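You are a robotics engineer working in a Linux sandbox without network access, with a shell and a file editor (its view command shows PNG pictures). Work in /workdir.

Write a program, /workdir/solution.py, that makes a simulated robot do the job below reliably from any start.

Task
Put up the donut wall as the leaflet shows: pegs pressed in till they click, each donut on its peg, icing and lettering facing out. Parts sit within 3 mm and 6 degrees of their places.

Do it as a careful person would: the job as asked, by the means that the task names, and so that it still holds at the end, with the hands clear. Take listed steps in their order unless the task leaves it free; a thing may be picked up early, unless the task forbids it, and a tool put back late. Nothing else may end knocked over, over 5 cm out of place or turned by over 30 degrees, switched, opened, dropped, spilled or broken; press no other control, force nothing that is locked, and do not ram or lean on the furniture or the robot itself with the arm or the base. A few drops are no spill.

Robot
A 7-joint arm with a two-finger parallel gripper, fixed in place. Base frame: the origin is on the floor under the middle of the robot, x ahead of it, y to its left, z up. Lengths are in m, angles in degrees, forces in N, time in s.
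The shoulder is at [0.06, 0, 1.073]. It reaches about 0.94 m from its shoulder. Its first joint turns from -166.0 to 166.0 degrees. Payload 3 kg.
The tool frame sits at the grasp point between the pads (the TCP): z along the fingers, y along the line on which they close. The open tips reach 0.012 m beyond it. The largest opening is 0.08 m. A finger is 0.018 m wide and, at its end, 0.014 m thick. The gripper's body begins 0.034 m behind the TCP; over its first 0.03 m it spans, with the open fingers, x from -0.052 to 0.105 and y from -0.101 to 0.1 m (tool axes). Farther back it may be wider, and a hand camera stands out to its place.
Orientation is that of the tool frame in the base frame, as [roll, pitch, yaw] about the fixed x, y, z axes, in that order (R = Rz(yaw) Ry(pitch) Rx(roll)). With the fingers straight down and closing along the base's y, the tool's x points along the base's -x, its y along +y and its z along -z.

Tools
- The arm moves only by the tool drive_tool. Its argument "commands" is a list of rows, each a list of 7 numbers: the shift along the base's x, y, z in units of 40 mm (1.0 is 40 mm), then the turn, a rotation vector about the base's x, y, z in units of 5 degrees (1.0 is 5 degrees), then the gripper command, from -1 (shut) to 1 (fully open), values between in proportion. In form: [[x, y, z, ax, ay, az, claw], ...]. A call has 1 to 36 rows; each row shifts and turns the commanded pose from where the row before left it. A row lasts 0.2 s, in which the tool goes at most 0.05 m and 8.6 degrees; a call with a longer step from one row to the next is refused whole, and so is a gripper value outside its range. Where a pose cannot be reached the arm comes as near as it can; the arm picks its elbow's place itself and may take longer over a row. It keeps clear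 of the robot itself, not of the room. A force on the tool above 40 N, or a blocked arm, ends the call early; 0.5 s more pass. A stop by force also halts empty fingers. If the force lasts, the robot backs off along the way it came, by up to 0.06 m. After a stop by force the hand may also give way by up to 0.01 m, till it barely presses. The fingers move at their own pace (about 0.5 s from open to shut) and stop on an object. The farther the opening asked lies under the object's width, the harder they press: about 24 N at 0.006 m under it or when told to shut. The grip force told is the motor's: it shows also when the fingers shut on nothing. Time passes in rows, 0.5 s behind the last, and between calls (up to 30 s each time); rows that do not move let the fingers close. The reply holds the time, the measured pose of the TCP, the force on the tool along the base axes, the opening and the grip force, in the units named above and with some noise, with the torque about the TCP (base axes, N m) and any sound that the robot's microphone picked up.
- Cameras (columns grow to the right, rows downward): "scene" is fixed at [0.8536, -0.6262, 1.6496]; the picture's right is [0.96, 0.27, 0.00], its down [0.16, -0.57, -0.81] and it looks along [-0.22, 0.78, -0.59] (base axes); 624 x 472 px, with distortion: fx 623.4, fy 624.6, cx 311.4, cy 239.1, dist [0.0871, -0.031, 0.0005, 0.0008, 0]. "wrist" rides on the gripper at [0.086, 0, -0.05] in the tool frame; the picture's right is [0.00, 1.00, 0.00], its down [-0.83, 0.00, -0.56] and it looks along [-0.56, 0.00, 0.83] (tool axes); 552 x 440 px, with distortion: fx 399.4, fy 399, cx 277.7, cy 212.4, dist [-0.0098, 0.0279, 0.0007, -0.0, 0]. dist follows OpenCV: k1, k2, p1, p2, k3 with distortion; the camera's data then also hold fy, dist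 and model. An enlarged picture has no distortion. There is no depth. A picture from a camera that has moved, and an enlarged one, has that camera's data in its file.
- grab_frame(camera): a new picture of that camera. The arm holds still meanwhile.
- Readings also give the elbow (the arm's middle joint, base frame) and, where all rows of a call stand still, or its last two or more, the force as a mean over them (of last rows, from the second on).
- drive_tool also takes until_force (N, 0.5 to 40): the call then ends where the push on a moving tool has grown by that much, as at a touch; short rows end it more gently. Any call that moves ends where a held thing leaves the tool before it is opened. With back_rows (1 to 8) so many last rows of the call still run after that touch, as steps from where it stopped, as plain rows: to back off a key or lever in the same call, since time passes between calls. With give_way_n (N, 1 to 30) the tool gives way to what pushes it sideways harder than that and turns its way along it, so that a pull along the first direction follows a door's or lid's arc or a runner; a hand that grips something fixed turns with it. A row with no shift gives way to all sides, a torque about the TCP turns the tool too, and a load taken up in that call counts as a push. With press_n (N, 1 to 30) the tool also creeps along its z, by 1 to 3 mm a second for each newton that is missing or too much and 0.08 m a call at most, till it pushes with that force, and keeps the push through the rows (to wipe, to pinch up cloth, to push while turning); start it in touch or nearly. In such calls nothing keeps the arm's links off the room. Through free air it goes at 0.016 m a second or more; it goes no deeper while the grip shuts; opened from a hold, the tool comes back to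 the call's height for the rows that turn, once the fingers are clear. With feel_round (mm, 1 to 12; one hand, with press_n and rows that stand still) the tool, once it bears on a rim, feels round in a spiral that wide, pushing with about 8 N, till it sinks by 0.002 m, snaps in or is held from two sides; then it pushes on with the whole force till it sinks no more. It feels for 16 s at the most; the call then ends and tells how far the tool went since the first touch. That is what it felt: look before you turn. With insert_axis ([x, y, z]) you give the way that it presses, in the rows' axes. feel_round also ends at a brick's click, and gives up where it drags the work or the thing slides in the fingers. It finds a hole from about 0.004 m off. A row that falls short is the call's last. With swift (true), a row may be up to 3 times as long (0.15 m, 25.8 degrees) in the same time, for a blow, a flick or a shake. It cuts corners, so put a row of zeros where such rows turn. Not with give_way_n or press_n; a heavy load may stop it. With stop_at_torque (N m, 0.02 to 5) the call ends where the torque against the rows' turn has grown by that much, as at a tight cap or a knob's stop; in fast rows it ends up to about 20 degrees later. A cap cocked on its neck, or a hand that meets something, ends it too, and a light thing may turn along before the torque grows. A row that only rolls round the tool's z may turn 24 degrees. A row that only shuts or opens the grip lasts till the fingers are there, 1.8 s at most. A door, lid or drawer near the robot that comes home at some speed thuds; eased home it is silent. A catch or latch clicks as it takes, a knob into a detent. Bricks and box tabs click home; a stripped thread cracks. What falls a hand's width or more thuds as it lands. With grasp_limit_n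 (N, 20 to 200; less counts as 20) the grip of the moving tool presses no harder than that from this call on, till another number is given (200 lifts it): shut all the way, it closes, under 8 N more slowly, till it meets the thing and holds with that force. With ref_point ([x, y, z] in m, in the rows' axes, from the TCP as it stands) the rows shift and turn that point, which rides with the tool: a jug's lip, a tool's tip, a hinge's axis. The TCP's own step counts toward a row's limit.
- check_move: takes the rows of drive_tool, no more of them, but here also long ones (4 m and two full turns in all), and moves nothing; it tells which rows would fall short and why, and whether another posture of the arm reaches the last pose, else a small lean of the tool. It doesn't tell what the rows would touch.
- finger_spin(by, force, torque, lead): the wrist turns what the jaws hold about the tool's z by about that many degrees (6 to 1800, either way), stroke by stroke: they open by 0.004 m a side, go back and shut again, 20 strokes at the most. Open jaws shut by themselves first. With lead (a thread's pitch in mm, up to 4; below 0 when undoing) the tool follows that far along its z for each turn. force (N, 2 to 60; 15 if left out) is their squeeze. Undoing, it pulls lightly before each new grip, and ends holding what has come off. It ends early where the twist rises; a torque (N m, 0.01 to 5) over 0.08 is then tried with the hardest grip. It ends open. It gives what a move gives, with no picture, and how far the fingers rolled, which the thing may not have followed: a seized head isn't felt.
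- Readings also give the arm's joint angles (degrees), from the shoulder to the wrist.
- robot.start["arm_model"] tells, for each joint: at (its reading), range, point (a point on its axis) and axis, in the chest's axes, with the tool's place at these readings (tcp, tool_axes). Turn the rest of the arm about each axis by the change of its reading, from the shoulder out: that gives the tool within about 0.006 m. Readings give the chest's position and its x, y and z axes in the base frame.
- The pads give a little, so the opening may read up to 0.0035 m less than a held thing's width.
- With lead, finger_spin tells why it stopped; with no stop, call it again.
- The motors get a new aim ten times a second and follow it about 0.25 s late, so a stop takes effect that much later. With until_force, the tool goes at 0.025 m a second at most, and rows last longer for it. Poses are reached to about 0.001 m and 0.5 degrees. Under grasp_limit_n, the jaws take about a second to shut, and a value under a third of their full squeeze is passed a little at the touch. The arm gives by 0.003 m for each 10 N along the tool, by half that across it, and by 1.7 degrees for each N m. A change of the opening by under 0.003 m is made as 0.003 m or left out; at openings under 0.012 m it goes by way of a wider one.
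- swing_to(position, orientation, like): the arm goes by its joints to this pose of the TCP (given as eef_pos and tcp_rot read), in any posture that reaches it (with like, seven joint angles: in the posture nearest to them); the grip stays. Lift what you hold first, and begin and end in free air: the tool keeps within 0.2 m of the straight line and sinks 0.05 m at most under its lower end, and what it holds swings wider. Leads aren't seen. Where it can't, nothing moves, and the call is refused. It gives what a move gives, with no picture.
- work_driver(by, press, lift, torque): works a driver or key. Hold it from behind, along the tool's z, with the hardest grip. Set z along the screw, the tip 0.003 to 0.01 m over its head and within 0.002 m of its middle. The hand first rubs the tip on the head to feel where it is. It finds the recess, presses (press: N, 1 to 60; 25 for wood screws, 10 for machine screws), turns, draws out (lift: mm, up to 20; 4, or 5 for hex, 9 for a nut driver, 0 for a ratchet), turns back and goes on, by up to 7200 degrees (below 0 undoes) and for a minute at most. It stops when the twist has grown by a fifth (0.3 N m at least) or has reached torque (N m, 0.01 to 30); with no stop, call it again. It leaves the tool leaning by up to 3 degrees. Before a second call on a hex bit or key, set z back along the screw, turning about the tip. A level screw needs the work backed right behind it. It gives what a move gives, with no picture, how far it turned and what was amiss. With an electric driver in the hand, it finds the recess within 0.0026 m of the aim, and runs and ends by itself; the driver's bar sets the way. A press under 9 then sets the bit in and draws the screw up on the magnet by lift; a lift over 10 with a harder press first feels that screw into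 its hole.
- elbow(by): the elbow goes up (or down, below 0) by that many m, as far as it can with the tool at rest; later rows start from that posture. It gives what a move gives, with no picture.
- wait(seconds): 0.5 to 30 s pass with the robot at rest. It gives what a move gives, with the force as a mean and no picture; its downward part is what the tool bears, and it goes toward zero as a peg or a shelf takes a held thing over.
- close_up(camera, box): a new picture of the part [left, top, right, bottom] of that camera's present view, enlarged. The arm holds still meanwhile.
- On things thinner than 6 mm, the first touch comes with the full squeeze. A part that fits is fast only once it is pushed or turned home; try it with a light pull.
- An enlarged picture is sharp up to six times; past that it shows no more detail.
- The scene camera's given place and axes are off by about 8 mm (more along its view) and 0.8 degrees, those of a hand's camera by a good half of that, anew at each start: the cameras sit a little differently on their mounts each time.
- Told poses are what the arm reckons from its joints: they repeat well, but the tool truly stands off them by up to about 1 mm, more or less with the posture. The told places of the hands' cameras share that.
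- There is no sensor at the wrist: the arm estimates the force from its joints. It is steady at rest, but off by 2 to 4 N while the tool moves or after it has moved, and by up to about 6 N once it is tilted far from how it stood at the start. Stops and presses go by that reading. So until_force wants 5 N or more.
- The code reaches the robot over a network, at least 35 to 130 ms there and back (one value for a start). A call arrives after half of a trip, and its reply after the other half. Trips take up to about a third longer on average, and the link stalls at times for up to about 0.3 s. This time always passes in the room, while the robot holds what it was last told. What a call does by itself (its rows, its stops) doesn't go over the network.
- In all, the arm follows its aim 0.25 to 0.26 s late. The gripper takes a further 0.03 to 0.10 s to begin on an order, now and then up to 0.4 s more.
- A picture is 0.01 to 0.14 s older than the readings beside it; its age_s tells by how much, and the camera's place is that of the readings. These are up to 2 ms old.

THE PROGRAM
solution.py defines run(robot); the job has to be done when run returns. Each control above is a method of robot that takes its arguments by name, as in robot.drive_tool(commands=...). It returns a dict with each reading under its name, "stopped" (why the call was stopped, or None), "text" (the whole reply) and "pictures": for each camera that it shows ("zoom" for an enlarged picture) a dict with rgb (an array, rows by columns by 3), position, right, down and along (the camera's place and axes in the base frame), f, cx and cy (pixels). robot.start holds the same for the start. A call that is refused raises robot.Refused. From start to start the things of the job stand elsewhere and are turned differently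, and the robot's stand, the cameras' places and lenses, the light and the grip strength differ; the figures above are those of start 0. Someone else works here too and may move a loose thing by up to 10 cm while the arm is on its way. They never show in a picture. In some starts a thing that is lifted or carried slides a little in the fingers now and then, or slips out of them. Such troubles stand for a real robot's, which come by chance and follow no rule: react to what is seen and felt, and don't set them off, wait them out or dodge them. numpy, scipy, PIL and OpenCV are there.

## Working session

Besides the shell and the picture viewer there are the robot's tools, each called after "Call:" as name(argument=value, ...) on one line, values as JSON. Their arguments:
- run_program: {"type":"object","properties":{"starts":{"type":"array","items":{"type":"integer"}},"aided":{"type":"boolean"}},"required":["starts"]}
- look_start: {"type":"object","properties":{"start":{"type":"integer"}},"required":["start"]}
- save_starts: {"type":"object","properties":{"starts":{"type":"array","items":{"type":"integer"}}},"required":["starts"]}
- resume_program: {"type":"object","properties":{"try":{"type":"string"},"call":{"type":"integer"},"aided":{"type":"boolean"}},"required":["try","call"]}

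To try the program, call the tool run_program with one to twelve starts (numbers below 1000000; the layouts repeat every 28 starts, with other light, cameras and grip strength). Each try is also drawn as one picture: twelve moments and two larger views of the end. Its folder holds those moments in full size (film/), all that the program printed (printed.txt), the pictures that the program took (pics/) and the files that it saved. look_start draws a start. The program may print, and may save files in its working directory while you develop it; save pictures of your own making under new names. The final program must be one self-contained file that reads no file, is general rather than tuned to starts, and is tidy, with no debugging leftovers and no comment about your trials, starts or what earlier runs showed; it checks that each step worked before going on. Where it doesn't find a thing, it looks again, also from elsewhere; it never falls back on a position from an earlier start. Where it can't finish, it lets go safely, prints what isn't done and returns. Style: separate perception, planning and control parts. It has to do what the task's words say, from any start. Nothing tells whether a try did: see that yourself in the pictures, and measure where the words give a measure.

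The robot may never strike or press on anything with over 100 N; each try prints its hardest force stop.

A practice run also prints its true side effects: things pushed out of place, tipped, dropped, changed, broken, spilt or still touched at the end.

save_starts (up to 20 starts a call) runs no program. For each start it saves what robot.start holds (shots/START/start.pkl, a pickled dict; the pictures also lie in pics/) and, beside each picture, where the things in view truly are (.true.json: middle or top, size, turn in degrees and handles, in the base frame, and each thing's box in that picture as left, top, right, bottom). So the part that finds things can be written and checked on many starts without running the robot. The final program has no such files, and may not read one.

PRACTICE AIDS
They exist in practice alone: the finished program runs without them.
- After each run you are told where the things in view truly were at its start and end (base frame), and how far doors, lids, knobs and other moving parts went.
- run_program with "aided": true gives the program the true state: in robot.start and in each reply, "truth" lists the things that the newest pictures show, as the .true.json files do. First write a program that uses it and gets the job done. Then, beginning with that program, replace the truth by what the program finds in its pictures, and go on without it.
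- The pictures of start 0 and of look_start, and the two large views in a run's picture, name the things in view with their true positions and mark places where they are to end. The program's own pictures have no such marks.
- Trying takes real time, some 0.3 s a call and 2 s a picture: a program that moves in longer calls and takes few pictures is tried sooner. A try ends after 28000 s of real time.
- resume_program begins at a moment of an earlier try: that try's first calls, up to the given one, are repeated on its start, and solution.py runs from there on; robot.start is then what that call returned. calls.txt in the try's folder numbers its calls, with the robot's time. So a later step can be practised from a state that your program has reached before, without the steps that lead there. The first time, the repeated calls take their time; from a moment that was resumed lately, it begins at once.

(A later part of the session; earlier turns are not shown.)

View /workdir/dev/g.png

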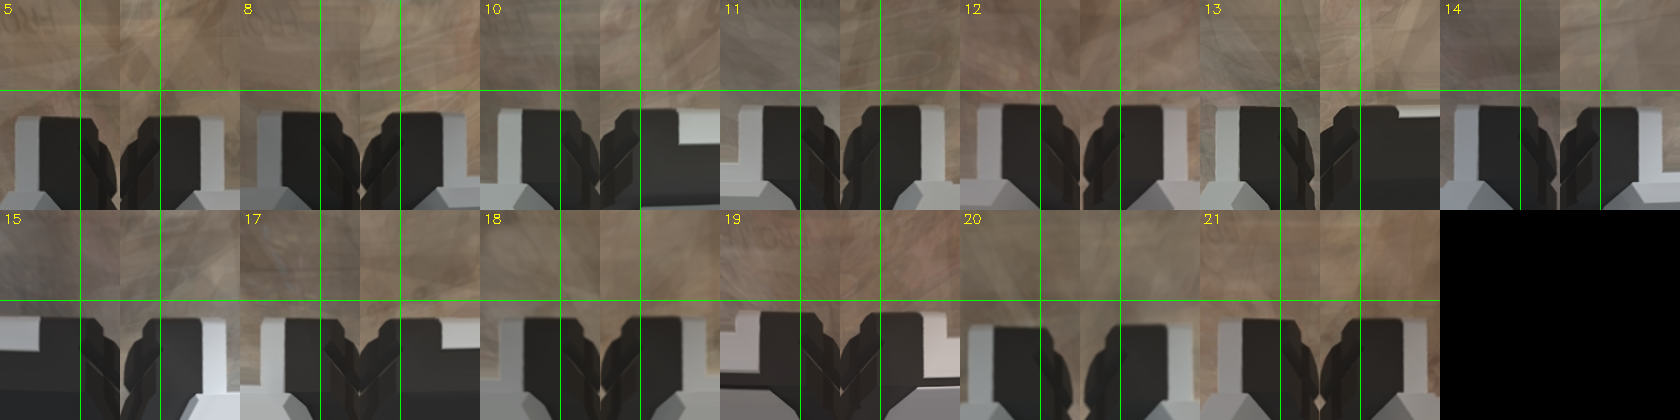

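```bash
cd /workdir && ls . src dev runs && wc -l src/* && cat src/a_head.py src/b1_camera.py
```

```text
.:
dev
pics
runs
shots
solution.py
src
start0

dev:
a.png
b.png
dbg.py
e1.py
e2.py
e3.py
e4.py
e5.py
e6.py
e7.py
e8.py
e9.py
explib.py
g.png
g1.py
g2.png
grid.py
kin.py
lib.py
m0.png
m12.png
m18.png
m24.png
m6.png
mont.py
show.py
t1.py
t10.py
t2.py
t3.py
t4.py
t5.py
t6.py
t7.py
t8.py
t9.py
vis.py

runs:
002_start1
004_start16
005_start16
006_start16
007_start16
008_start16
009_start16
010_start16
011_start16
012_start16
013_start0
013_start1
013_start2
013_start3
013_start4
013_start5
013_start6
013_start7
013_start8
013_start9
014_start5
014_start8
015_start10
015_start11
015_start12
015_start13
015_start14
015_start15
015_start17
015_start18
015_start19
015_start20
015_start21
015_start22

src:
a_head.py
b1_camera.py
b2_things.py
c1_kin.py
d1_arm.py
  112 src/a_head.py
  258 src/b1_camera.py
   33 src/b2_things.py
  230 src/c1_kin.py
  138 src/d1_arm.py
  771 total
"""Puts up the donut wall: board into the foot, sign on its tab, six pegs, six donuts.

Poses are 4 x 4 matrices in the base frame; lengths are in m and angles in degrees, but for the
planner's joint vectors, which are in radians. The frames of the foot, the board and the sign have
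their origin in the middle of the underside, x away from the onlooker, y to the left and z up.
A peg's frame lies in its outer end and a donut's in its middle, with z out of the wall.
"""
import itertools
import warnings

import cv2
import numpy as np
from scipy import ndimage
from scipy.sparse.csgraph import shortest_path
from scipy.spatial.transform import Rotation

# ------------------------------------------------------------------------------------------------
# The kit and the leaflet's plan
# ------------------------------------------------------------------------------------------------
TABLE_Z = 0.74
FOOT = np.array([0.140, 0.290, 0.032])
SLOT = np.array([0.0128, 0.261, 0.024])
SLOT_X = -0.004
BOARD = np.array([0.012, 0.260, 0.200])
TAB = np.array([0.010, 0.060, 0.016])
BOARD_HOLDER = np.array([0.080, 0.120, 0.035])
SIGN = np.array([0.020, 0.130, 0.042])
PEG_RADIUS, PEG_BODY, PEG_TENON = 0.006, 0.042, 0.009
PEG_TOP = 0.058
PEG_HOLDER = np.array([0.136, 0.084, 0.016])
PEG_PITCH = 0.048
DONUT_RADIUS, DONUT_HOLE, DONUT_HEIGHT = 0.027, 0.0087, 0.021
DONUT_STANDOFF = 0.0165
HOLE_RADIUS = 0.00425
HOLES = [(y, z) for z in (0.158, 0.082) for y in (0.085, 0.0, -0.085)]
ICINGS = ["pink", "brown", "white", "white", "pink", "brown"]

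X, Y, Z = np.eye(3)


class Trouble(Exception):
    """A step did not work."""


# ------------------------------------------------------------------------------------------------
# Geometry
# ------------------------------------------------------------------------------------------------
def unit(v):
    return v / np.maximum(np.linalg.norm(v, axis=-1, keepdims=True), 1e-12)


def pose(rotation=np.eye(3), position=(0, 0, 0)):
    result = np.eye(4)
    result[:3, :3], result[:3, 3] = rotation, position
    return result


def shift(*offset):
    return pose(position=offset if len(offset) == 3 else offset[0])


def turn(axis, degrees):
    return pose(cv2.Rodrigues(np.radians(degrees) * np.asarray(axis, float))[0])


def inverse(frame):
    return pose(frame[:3, :3].T, -frame[:3, :3].T @ frame[:3, 3])


def carry(frame, points):
    return np.asarray(points) @ frame[:3, :3].T + frame[:3, 3]


def place(frame):
    return frame[:3, 3]


def nudge(step):
    """The small motion that a shift (m) and a rotation vector (degrees) stand for."""
    return pose(cv2.Rodrigues(np.radians(np.asarray(step[3:6], float)))[0], step[:3])


def difference(start, end):
    """Shift and rotation vector (degrees) from one pose to another, in base axes."""
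    rotation = Rotation.from_matrix(end[:3, :3] @ start[:3, :3].T)
    return place(end) - place(start), rotation.as_rotvec(degrees=True)


def apart(first, second):
    """Distance and angle between two poses."""
    return tuple(np.linalg.norm(part) for part in difference(first, second))


def standing(x, y, yaw, z=TABLE_Z):
    return shift(x, y, z) @ turn(Z, yaw)


def heading(vector):
    return np.degrees(np.arctan2(vector[1], vector[0]))


def bearing(degrees):
    return np.array([np.cos(np.radians(degrees)), np.sin(np.radians(degrees)), 0.0])


def along_axis(axis, position):
    """A pose whose z is the given axis."""
    axis = unit(axis)
    side = unit(np.cross(axis, X if abs(axis[0]) < 0.9 else Y))
    return pose(np.c_[np.cross(side, axis), side, axis], position)


# ------------------------------------------------------------------------------------------------
# Perception: pictures and the fitting of outlines
# ------------------------------------------------------------------------------------------------
CAMERA = pose(np.c_[[0, 1, 0], [-0.8270, 0, -0.5622], [-0.5622, 0, 0.8270]], [0.086, 0, -0.05])
BRIGHT = np.array([1, 1, 1]) / np.sqrt(3)


class Box:
    """A box of the given size round the origin of a pose."""

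    def __init__(self, frame, size):
        self.frame, self.half = frame, np.asarray(size, float) / 2

    @classmethod
    def between(cls, frame, low, high):
        low, high = np.minimum(low, high), np.maximum(low, high)
        return cls(frame @ shift((low + high) / 2), high - low)

    @classmethod
    def on(cls, frame, size):
        """The box that stands on the origin of the pose."""
        return cls(frame @ shift(0, 0, size[2] / 2), size)

    def moved(self, frame):
        return Box(frame @ self.frame, 2 * self.half)

    def hides(self, eye, points):
        start = carry(inverse(self.frame), eye)
        way = carry(inverse(self.frame), points) - start
        way = np.where(np.abs(way) < 1e-9, 1e-9, way)
        first, second = (-self.half - start) / way, (self.half - start) / way
        enter, leave = np.minimum(first, second).max(-1), np.maximum(first, second).min(-1)
        return (enter < leave) & (enter < 1) & (leave > 0)


def finger_boxes(opening):
    """The two fingers in the tool frame."""
    steps = [(0.0105, 0.0145, -0.010, 0.012), (0.0105, 0.021, -0.022, -0.010), (0.012, 0.027, -0.036, -0.022)]
    return [Box.between(np.eye(4), (-x, side * opening / 2, back), (x, side * (opening / 2 + y), front))
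            for side in (-1, 1) for x, y, back, front in steps]


class Picture:
    """A picture of the hand's camera. `mount` is how the camera truly sits off its told place."""

    def __init__(self, shot, mount, opening):
        self.rgb = np.asarray(shot["rgb"], np.float32)
        u, _, v = np.linalg.svd(np.c_[shot["right"], shot["down"], shot["along"]])
        self.told = pose(u @ v, shot["position"])
        self.tool = self.told @ inverse(CAMERA)
        self.mount = mount
        self.focal = np.array([shot["f"], shot.get("fy", shot["f"])])
        self.centre = np.array([shot["cx"], shot["cy"]])
        self.lens = np.asarray(shot.get("dist", np.zeros(5)), float)
        self.fingers = [Box(self.tool @ box.frame, 2 * box.half + 0.003) for box in finger_boxes(opening)]
        self.screens = []

    @property
    def frame(self):
        return self.told @ self.mount

    @property
    def eye(self):
        return place(self.frame)

    def _distort(self, flat):
        k1, k2, p1, p2, k3 = self.lens
        x, y = flat[..., 0], flat[..., 1]
        r2 = np.minimum(x * x + y * y, 2.0)
        gain = 1 + r2 * (k1 + r2 * (k2 + r2 * k3))
        return np.stack([x * gain + 2 * p1 * x * y + p2 * (r2 + 2 * x * x),
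                         y * gain + 2 * p2 * x * y + p1 * (r2 + 2 * y * y)], -1)

    def project(self, points, remount=np.eye(4)):
        seen = carry(inverse(self.frame @ remount), points)
        flat = np.clip(seen[..., :2] / np.maximum(seen[..., 2:], 1e-4), -5, 5)
        return self._distort(flat) * self.focal + self.centre

    def rays(self, pixels):
        flat = target = (np.asarray(pixels, float) - self.centre) / self.focal
        for _ in range(4):
            flat = flat + target - self._distort(flat)
        return unit(np.concatenate([flat, np.ones_like(flat[..., :1])], -1)) @ self.frame[:3, :3].T

    def at_height(self, pixels, z):
        rays = self.rays(pixels)
        return self.eye + rays * (z - self.eye[2]) / np.minimum(rays[..., 2:], -1e-3)

    def shows(self, points, rim=3):
        pixels = self.project(points)
        shown = ((pixels > rim) & (pixels < np.array(self.rgb.shape[1::-1]) - 1 - rim)).all(-1)
        for box in self.fingers + self.screens:
            shown &= ~box.hides(self.eye, points)
        return shown

    def sample(self, pixels, image=None):
        pixels = np.asarray(pixels, np.float32)
        grid = pixels.reshape(pixels.shape[0], -1, 2)
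        values = cv2.remap(self.rgb if image is None else image, grid, None, cv2.INTER_LINEAR,
                           borderMode=cv2.BORDER_REPLICATE)
        return values.reshape(pixels.shape[:-1] + values.shape[2:])

    def colours(self, points):
        return self.sample(self.project(points))

    def scale(self, point):
        """Pixels to the metre at this point."""
        return self.focal[0] / max(carry(inverse(self.frame), point)[2], 0.02)


class Plan:
    """A picture redrawn on the xy plane of a pose: rows run along its x, columns along its y."""

    def __init__(self, picture, frame, radius, cell):
        self.frame, self.cell, self.middle = frame, cell, int(radius / cell)
        ticks = np.arange(-self.middle, self.middle + 1) * cell
        points = carry(frame, np.stack(np.meshgrid(ticks, ticks, [0.0], indexing="ij"), -1)[:, :, 0])
        blur = 0.4 * cell * picture.scale(place(frame))
        self.rgb = picture.sample(picture.project(points), cv2.GaussianBlur(picture.rgb, (0, 0), max(blur, 0.3)))
        self.shown = picture.shows(points)

    def point(self, row, column):
        return carry(self.frame, [(row - self.middle) * self.cell, (column - self.middle) * self.cell, 0])

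    def search(self, layers, score, step):
        """The best score and pose of a pattern that repeats after half a turn.

        `score` gets a function mean(layer, x, y) over the ranges x and y of the pattern; the last
        layer is the share that the picture shows.
        """
        stack = np.dstack([layer * self.shown for layer in layers] + [self.shown]).astype(np.float32)
        size, pad, best = stack.shape[0], int(0.2 / self.cell), (-np.inf, None)
        for angle in np.arange(0, 180, step):
            spin = cv2.getRotationMatrix2D((self.middle, self.middle), -angle, 1)
            sums = cv2.integral(np.pad(cv2.warpAffine(stack, spin, (size, size)), ((pad, pad), (pad, pad), (0, 0))),
                                sdepth=cv2.CV_32F).transpose(2, 0, 1).copy()

            def mean(layer, x, y):
                r0, c0 = (int(round(pad + 0.5 + low / self.cell)) for low in (min(x), min(y)))
                r1, c1 = (int(round(pad + 0.5 + high / self.cell)) for high in (max(x), max(y)))
                corner = [sums[layer, r:r + size, c:c + size] for r in (r0, r1) for c in (c0, c1)]
                return (corner[0] - corner[1] - corner[2] + corner[3]) / ((r1 - r0) * (c1 - c0))

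            scores = score(mean)
            row, column = np.unravel_index(np.argmax(scores), scores.shape)
            if scores[row, column] > best[0]:
                offset = shift((row - self.middle) * self.cell, (column - self.middle) * self.cell, 0)
                best = scores[row, column], self.frame @ turn(Z, angle) @ offset
        return best


def edge(start, end, inward, tint=None, spacing=0.006):
    """Sample points of a straight edge. Inward of it lies more of the colour `tint`; None: any change."""
    start, end = np.asarray(start, float), np.asarray(end, float)
    count = max(2, int(np.linalg.norm(end - start) / spacing))
    points = start + np.outer((np.arange(count) + 1) / (count + 1), end - start)
    return curve(points, end - start, inward, tint)


def curve(points, tangents, inward, tint=None):
    parts = [points, unit(np.asarray(tangents, float)), inward, np.zeros(3) if tint is None else tint]
    return np.stack(np.broadcast_arrays(*parts), 1)


def polygon(corners, tint=None, spacing=0.006):
    corners = np.asarray(corners, float)
    ends = np.roll(corners, -1, 0)
    return np.concatenate([edge(a, b, unit(corners.mean(0) - (a + b) / 2), tint, spacing)
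                           for a, b in zip(corners, ends)])


def rectangle(size, z, x=0.0):
    return [(x + i * size[0] / 2, j * size[1] / 2, z) for i, j in ((-1, -1), (1, -1), (1, 1), (-1, 1))]


def trace(picture, samples, frame, reach):
    """Finds each sample's edge within `reach` of where it should be.

    Gives the samples in view, where their edges lie in the picture, the normals and the contrast.
    """
    samples = samples[picture.shows(carry(frame, samples[:, 0]), rim=5)]
    if not len(samples):
        return np.zeros((0, 3)), np.zeros((0, 2)), np.zeros((0, 2)), np.zeros(0)
    points, tangents, inward, tint = samples.transpose(1, 0, 2)
    pixels = picture.project(carry(frame, points))
    along = unit(picture.project(carry(frame, points + 1e-4 * tangents)) - pixels)
    normal = along[:, ::-1] * (1, -1)
    normal *= np.sign(((picture.project(carry(frame, points + 1e-4 * inward)) - pixels) * normal).sum(1))[:, None]
    span = max(2.0, reach * picture.scale(carry(frame, points.mean(0))))
    offsets = np.arange(-int(2 * span) - 6, int(2 * span) + 7) / 2
    grid = (pixels[:, None, None] + offsets[:, None, None] * normal[:, None, None]
            + np.arange(-2, 3)[:, None] * along[:, None, None])
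    profile = picture.sample(grid).mean(2)
    slope = 2 * ndimage.gaussian_filter1d(profile, 1.6, axis=1, order=1, mode="nearest")
    contrast = np.where(tint.any(1)[:, None], np.einsum("nkc,nc->nk", slope, tint), np.linalg.norm(slope, axis=2))
    peak = (contrast >= np.roll(contrast, 1, 1)) & (contrast >= np.roll(contrast, -1, 1)) & (np.abs(offsets) <= span)
    index = np.argmax(np.where(peak, contrast * np.exp(-0.7 * (offsets / span) ** 2), -1), 1).clip(1, len(offsets) - 2)
    rows = np.arange(len(index))
    before, top, after = (contrast[rows, index + k] for k in (-1, 0, 1))
    offset = offsets[index] + np.clip(0.25 * (after - before) / np.maximum(2 * top - before - after, 1e-6), -0.5, 0.5)
    return points, pixels + offset[:, None] * normal, normal, np.where(peak[rows, index], np.maximum(top, 0), 0)


def settle(residuals, step, slack, weight, spread, rounds=4):
    """Robust least squares in which each unknown is also drawn to zero according to its slack."""
    free = np.flatnonzero(slack)
    for _ in range(rounds):
        misses = residuals(step)
        slopes = np.stack([(residuals(step + 1e-3 * slack * (np.arange(len(step)) == k)) - misses) / 1e-3
                           for k in free], 1)
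        weighted = slopes.T * weight / (spread ** 2 + misses ** 2)
        step = step.copy()
        step[free] -= slack[free] * np.linalg.solve(weighted @ slopes + np.eye(len(free)),
                                                    weighted @ misses + step[free] / slack[free])
    return step


def fit(pictures, outline, guess, slack, reach=0.008, mount_slack=np.zeros(6)):
    """Moves `guess` till the outline lies on the pictures' edges.

    `outline` gives the edge samples seen from an eye in the thing's frame. `slack` tells how far
    the pose may be off along and about its own axes. Returns the pose, the share of the outline
    that was found, and the change of the camera's mount.
    """
    slack, step, support = np.r_[slack, mount_slack], np.zeros(12), 0.0
    mounts = [picture.mount for picture in pictures]
    for span in reach * np.array([1, 0.7, 0.45, 0.25, 0.12, 0.06]):
        frame, marks = guess @ nudge(step[:6]), []
        for picture, mount in zip(pictures, mounts):
            picture.mount = mount @ nudge(step[6:])
            marks.append(trace(picture, outline(carry(inverse(frame), picture.eye)), frame, span))
            picture.mount = mount

        def residuals(trial):
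            moved, remount = guess @ nudge(trial[:6]), nudge(trial[6:])
            return np.concatenate([((picture.project(carry(moved, points), remount) - found) * normal).sum(1)
                                   for picture, (points, found, normal, _) in zip(pictures, marks)])

        contrast = np.concatenate([mark[3] for mark in marks])
        if len(contrast) < 8:
            return guess, 0.0, np.eye(4)
        weight = contrast ** 2 / (contrast ** 2 + 4.0 ** 2)
        step = settle(residuals, step, slack, weight, max(0.4, 0.2 * span * pictures[0].scale(place(frame))))
        support = np.mean((np.abs(residuals(step)) < 1.0) & (contrast > 1.5))
    return guess @ nudge(step[:6]), support, nudge(step[6:])


def log_colours(rgb):
    """Log brightness, and the log ratios of red to green and of green to blue."""
    red, green, blue = np.moveaxis(np.log(rgb + 6.0), -1, 0)
    return (red + green + blue) / 3, red - green, green - blue


def ground(picture, z):
    """The level pose at this height in the middle of the picture."""
    return shift(picture.at_height(picture.centre, z))
```

```bash
cd /workdir && cat src/b2_things.py src/c1_kin.py
```

```text
# ------------------------------------------------------------------------------------------------
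# Perception: the foot
# ------------------------------------------------------------------------------------------------
FLAT = np.array([0.01, 0.01, 0, 0, 0, 5.0])


def foot_outline(_eye):
    return np.concatenate([polygon(rectangle(FOOT, FOOT[2]), BRIGHT),
                           polygon(rectangle(SLOT, FOOT[2], SLOT_X), -BRIGHT, 0.004)])


def find_foot(picture):
    """The foot, known by its dark slot between two bright bands, or None."""
    plan = Plan(picture, ground(picture, TABLE_Z + FOOT[2]), 0.5, 0.003)

    def score(mean):
        steps = [mean(0, (side * 0.012, side * 0.05), y) - mean(0, (-0.004, 0.004), y)
                 for side in (-1, 1) for y in ((-0.13, -0.045), (-0.045, 0.045), (0.045, 0.13))]
        for side in (-1, 1):
            end = (side * 0.133, side * 0.143)
            steps.append(mean(0, (-0.004, 0.004), end) - mean(0, (-0.004, 0.004), (side * 0.112, side * 0.128)))
            steps.append(mean(0, (-0.05, 0.05), end) - mean(0, (-0.05, 0.05), (side * 0.148, side * 0.163)) + 0.15)
        return (mean(-1, (-0.05, 0.05), (-0.163, 0.163)) > 0.995) * np.min(steps, 0)

    strength, frame = plan.search([log_colours(plan.rgb)[0]], score, 2.0)
    if strength < 0.25:
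        return None
    if frame[:2, 0] @ place(frame)[:2] < 0:
        frame = frame @ turn(Z, 180)
    frame, support, _ = fit([picture], foot_outline, frame @ shift(-SLOT_X, 0, -FOOT[2]), FLAT + [0, 0, 0.004, 0, 0, 0])
    return standing(*place(frame)[:2], heading(frame[:, 0])) if support > 0.7 else None


# ------------------------------------------------------------------------------------------------
# Planning: kinematics, clearance and routes
# ------------------------------------------------------------------------------------------------
SHOULDER = np.array([0.06, 0, 1.073])
UPPER_ARM, FOREARM, HAND = np.array([[0.0825, 0, 0.316], [-0.0825, 0, 0.384], [-0.088, 0, 0.207]])
LIMITS = np.radians([[-164, 164], [-99, 99], [-164, 164], [6, 174], [-164, 164], [-33, 179], [-209, 119]])
JOINT_COST = np.array([1.0, 1.0, 0.8, 0.8, 0.6, 0.6, 0.4])
# Link (0 upper arm, 1 forearm, 2 its turning part, 3 wrist), place in the link, radius.
ARM_BALLS = [(0, (0, 0, 0.12), 0.07), (0, (0, 0, 0.22), 0.07), (0, (0.0825, 0.045, 0.316), 0.065),
             (0, (0.0825, -0.045, 0.316), 0.065), (1, (-0.0825, 0, 0.09), 0.065), (1, (-0.0825, 0, 0.16), 0.062),
             (2, (0, 0.06, -0.16), 0.045), (2, (0, 0.08, -0.11), 0.04), (2, (0, 0.08, -0.06), 0.042),
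             (2, (0, 0.07, 0), 0.055), (3, (0, 0, 0), 0.052), (3, (-0.045, 0, 0), 0.05), (3, (-0.088, 0, -0.015), 0.05),
             (3, (-0.088, 0, 0.025), 0.048), (3, (-0.088, 0, 0.065), 0.046)]
HAND_BOXES = [Box.between(np.eye(4), low, high) for low, high in (
    ((-0.022, -0.102, -0.065), (0.022, 0.102, -0.034)), ((-0.031, -0.102, -0.105), (0.031, 0.102, -0.065)),
    ((-0.052, -0.017, -0.085), (-0.025, 0.017, -0.044)), ((0.025, -0.015, -0.112), (0.095, 0.015, -0.075)),
    ((0.071, -0.02, -0.082), (0.107, 0.02, -0.046)), ((-0.042, -0.042, -0.16), (0.042, 0.042, -0.105)))]


def spin(angle, i, j):
    """Rotation matrices that turn axis i toward axis j."""
    result = np.zeros(np.shape(angle) + (3, 3))
    result[..., 3 - i - j, 3 - i - j] = 1
    result[..., i, i] = result[..., j, j] = np.cos(angle)
    result[..., j, i], result[..., i, j] = np.sin(angle), -np.sin(angle)
    return result


def about_z(angle):
    return spin(angle, 0, 1)


def about_y(angle):
    return spin(angle, 2, 0)


def forward(joints):
    """The tool's poses, and the rotation and origin of each link."""
    q = np.moveaxis(np.asarray(joints), -1, 0)
    upper = about_z(q[0]) @ about_y(q[1]) @ about_z(q[2])
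    fore, elbow = upper @ about_y(q[3]), SHOULDER + upper @ UPPER_ARM
    roll, wrist = fore @ about_z(q[4]), elbow + fore @ FOREARM
    hand = roll @ about_y(q[5])
    tool = np.zeros(hand.shape[:-2] + (4, 4))
    tool[..., :3, :3], tool[..., :3, 3], tool[..., 3, 3] = hand @ about_z(q[6]), wrist + hand @ HAND, 1
    return tool, [(upper, SHOULDER), (fore, elbow), (roll, wrist), (hand, wrist)]


def leeway(joints):
    """How far the joints are from their limits, and the elbow from being straight."""
    return np.minimum(np.minimum(joints - LIMITS[:, 0], LIMITS[:, 1] - joints).min(-1), joints[..., 3] - 0.58)


def postures(tool):
    """All postures that reach this pose of the tool, sampled along the last joint."""
    q7 = np.arange(*LIMITS[6], np.radians(2))
    hand = tool[:3, :3] @ about_z(-q7)
    reach = place(tool) - hand @ HAND - SHOULDER
    upper, fore = np.linalg.norm(UPPER_ARM), np.linalg.norm(FOREARM)
    bend = ((reach * reach).sum(1) - upper ** 2 - fore ** 2) / (2 * upper * fore)
    q4 = np.arccos(np.clip(bend, -1, 1)) + np.arctan2(*UPPER_ARM[::2]) - np.arctan2(*FOREARM[::2])
    in_fore, in_hand = about_y(-q4) @ UPPER_ARM + FOREARM, np.einsum("nji,nj->ni", hand, reach)
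    sine = -in_hand[:, 1] / in_fore[:, 0]
    usable = (np.abs(bend) < 1) & (np.abs(sine) <= 1)
    q7, hand, q4, in_fore, in_hand, sine = (item[usable] for item in (q7, hand, q4, in_fore, in_hand, sine))
    found = []
    for q5 in (np.arcsin(sine), np.copysign(np.pi, sine) - np.arcsin(sine)):
        q6 = np.arctan2(in_fore[:, 0] * np.cos(q5), in_fore[:, 2]) - np.arctan2(in_hand[:, 0], in_hand[:, 2])
        q6 = (q6 + np.pi) % (2 * np.pi) - np.pi
        arm = hand @ about_y(-q6) @ about_z(-q5) @ about_y(-q4)
        for s in (1, -1):
            found.append(np.c_[np.arctan2(s * arm[:, 1, 2], s * arm[:, 0, 2]), s * np.arccos(arm[:, 2, 2].clip(-1, 1)),
                               np.arctan2(s * arm[:, 2, 1], -s * arm[:, 2, 0]), q4, q5, q6, q7])
    found = np.vstack(found)
    return found[leeway(found) > 0.02]


def joint_distance(first, second):
    return np.linalg.norm((first - second) * JOINT_COST, axis=-1)


def stacked(boxes):
    return np.array([box.frame for box in boxes]), np.array([box.half for box in boxes])


def box_gaps(tools, carried, obstacles):
    """For each tool pose, a lower bound of the gap between the boxes that it carries and the obstacles."""
    (frames, own), (others, other) = stacked(carried), stacked(obstacles)
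    frames = tools[:, None] @ frames
    back = frames[:, :, None, :3, :3].swapaxes(-1, -2)
    axes = back @ others[:, :3, :3]
    offset = (back @ (others[:, :3, 3] - frames[:, :, None, :3, 3])[..., None])[..., 0]
    own, size = own[:, None], np.abs(axes)
    gap = np.maximum((np.abs(offset) - own - (size * other[:, None]).sum(-1)).max(-1),
                     (np.abs((axes * offset[..., None]).sum(-2)) - other - (size * own[..., None]).sum(-2)).max(-1))
    for i, j in itertools.product(range(3), repeat=2):
        a, b, c, d = (i + 1) % 3, (i + 2) % 3, (j + 1) % 3, (j + 2) % 3
        across = (np.abs(offset[..., b] * axes[..., a, j] - offset[..., a] * axes[..., b, j])
                  - own[..., a] * size[..., b, j] - own[..., b] * size[..., a, j]
                  - other[:, c] * size[..., i, d] - other[:, d] * size[..., i, c])
        length = np.sqrt(np.maximum(1 - axes[..., i, j] ** 2, 0))
        gap = np.where(length > 0.05, np.maximum(gap, across / np.maximum(length, 0.05)), gap)
    return gap.min((1, 2))


def arm_gaps(joints, obstacles):
    """For each posture, the gap between the arm's links and the obstacles or the arm's own column."""
    links = forward(joints)[1]
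    balls = np.stack([links[link][1] + links[link][0] @ np.array(at) for link, at, _ in ARM_BALLS], 1)
    radii = np.array([radius for _, _, radius in ARM_BALLS])
    frames, half = stacked(obstacles)
    local = np.einsum("bji,nsbj->nsbi", frames[:, :3, :3], balls[:, :, None] - frames[:, :3, 3])
    room = np.linalg.norm(np.maximum(np.abs(local) - half, 0), axis=-1).min(-1) - radii
    above = np.maximum(balls[:, 6:, 2] - SHOULDER[2], 0)
    column = np.hypot(np.linalg.norm(balls[:, 6:, :2] - SHOULDER[:2], axis=-1), above) - radii[6:] - 0.1
    return np.minimum(room.min(1), column.min(1))


class Room:
    """What the arm has to keep clear of: named lists of boxes."""

    def __init__(self):
        self.things = {"table": [Box.between(np.eye(4), (-2, -2, 0), (2, 2, TABLE_Z))],
                       "mast": [Box.between(np.eye(4), (-0.21, 0.11, 0), (-0.09, 0.23, 2))],
                       "unseen": [Box.between(np.eye(4), (-2, -2, 0), (2, 2, TABLE_Z + 0.23))]}

    def furnish(self, foot):
        """Enters the foot and what stands round it: the wall, the leaflet and the light-up letters."""
        leaflet = foot @ shift(0.085, 0, 0) @ turn(Y, 35)
        self.things.update(foot=[Box.on(foot, FOOT)], wall=[Box.between(foot, (0.32, -2, 0), (1, 2, 2))],
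                           leaflet=[Box.between(leaflet, (0, -0.50, 0), (0.2, -0.02, 0.34))],
                           letters=[Box.between(foot, (-0.03, 0.55, 0), (0.1, 2, 0.045)),
                                    Box.between(foot, (0.0, 0.57, 0), (0.09, 2, 0.22))])

    def boxes(self, but=()):
        return [box for name, boxes in self.things.items() if name not in but for box in boxes]

    def hand_gap(self, tools, opening, load=(), but=()):
        return box_gaps(np.reshape(tools, (-1, 4, 4)), HAND_BOXES + finger_boxes(opening) + list(load), self.boxes(but))

    def gap(self, joints, opening, load):
        tools = forward(joints)[0]
        own = Box.between(shift(SHOULDER), (-0.1, -0.1, -0.4), (0.1, 0.1, 0.1))
        carried = HAND_BOXES + finger_boxes(opening) + list(load)
        return np.minimum(box_gaps(tools, carried, self.boxes() + [own]), arm_gaps(joints, self.boxes()))

    def follow(self, tools, near=None):
        """The best posture from which the arm can run through these poses in turn, and its cost."""
        joints = cost = None
        for tool in reversed(tools):
            here = postures(tool)
            if not len(here):
                return None, np.inf
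            gap = arm_gaps(here, self.boxes())
            own = (8 * np.maximum(0.25 - leeway(here), 0) + 40 * np.maximum(0.04 - gap, 0)
                   + 4 * np.maximum(SHOULDER[2] + 0.05 - forward(here)[1][1][1][:, 2], 0))
            own[gap < 0.008] = np.inf
            if joints is not None:
                way = joint_distance(here[:, None], joints)
                own = np.maximum(own, (cost + np.where(way < 1.0, 0.3 * way, np.inf)).min(1))
            joints, cost = here, own
        if near is not None:
            cost = cost + 0.3 * joint_distance(joints, near)
        return (joints[np.argmin(cost)], cost.min()) if np.isfinite(cost.min()) else (None, np.inf)

    def choose(self, options, near):
        """Of options (cost, poses to run through, label), the best posture, poses and label."""
        best, lowest = None, np.inf
        for cost, tools, label in sorted(options, key=lambda option: option[0]):
            if cost >= lowest:
                break
            joints, effort = self.follow(tools, near)
            if cost + effort < lowest:
                best, lowest = (joints, tools, label), cost + effort
        return best

    def route(self, start, goal, opening, load, random):
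        """Postures by which the arm gets to the goal with room to spare, or None."""
        ends = np.array([start, goal])
        end_gaps = self.gap(ends, opening, load)

        def clear(first, second):
            way = np.linspace(first, second, 3 + int(joint_distance(first, second) / 0.04))
            need = np.minimum(0.035, (end_gaps - 0.004 + 0.08 * joint_distance(way[:, None], ends)).min(1))
            return (self.gap(way, opening, load) > need).all()

        if clear(start, goal):
            return [goal]
        nodes = list(ends)
        for end, rise in itertools.product(ends, (0.06, 0.15, 0.28)):
            higher = postures(shift(0, 0, rise) @ forward(end)[0])
            nodes += list(higher[np.argsort(joint_distance(higher, end))[:1]])
        for spread in (0.25, 0.5, 0.9):
            extra = start + random.random((200, 1)) * (goal - start) + spread * random.standard_normal((200, 7))
            extra = extra[leeway(extra) > 0.1]
            nodes += list(extra[self.gap(extra, opening, load) > 0.05][:40])
            lengths, passed = joint_distance(np.array(nodes)[:, None], np.array(nodes)) + 0.3, set()
            for _ in range(120):
                before = shortest_path(lengths, directed=False, indices=1, return_predecessors=True)[1]
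                path = [0]
                while path[-1] > 1 or len(path) == 1:
                    path.append(before[path[-1]])
                if path[-1] < 0:
                    break
                for a, b in zip(path, path[1:]):
                    if (a, b) not in passed and not clear(nodes[a], nodes[b]):
                        lengths[a, b] = lengths[b, a] = np.inf
                        break
                    passed.add((a, b))
                else:
                    return [nodes[k] for k in path[1:]]
        return None


def viewpoint(target, azimuth, elevation, distance, roll=0.0):
    """The tool pose from which the camera looks at the target, along this azimuth and so steeply down.

    With no roll the hand rides under the camera's far side; with a roll of 180, under its near side.
    """
    along = bearing(azimuth) * np.cos(np.radians(elevation)) - Z * np.sin(np.radians(elevation))
    right = bearing(azimuth + 90)
    camera = pose(np.c_[right, np.cross(along, right), along], target - distance * along)
    return camera @ turn(Z, roll) @ inverse(CAMERA)


def downward(position, azimuth):
    """The tool pose with the fingers straight down and the camera toward this azimuth."""
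    return pose(np.c_[bearing(azimuth), bearing(azimuth - 90), -Z], position)
```

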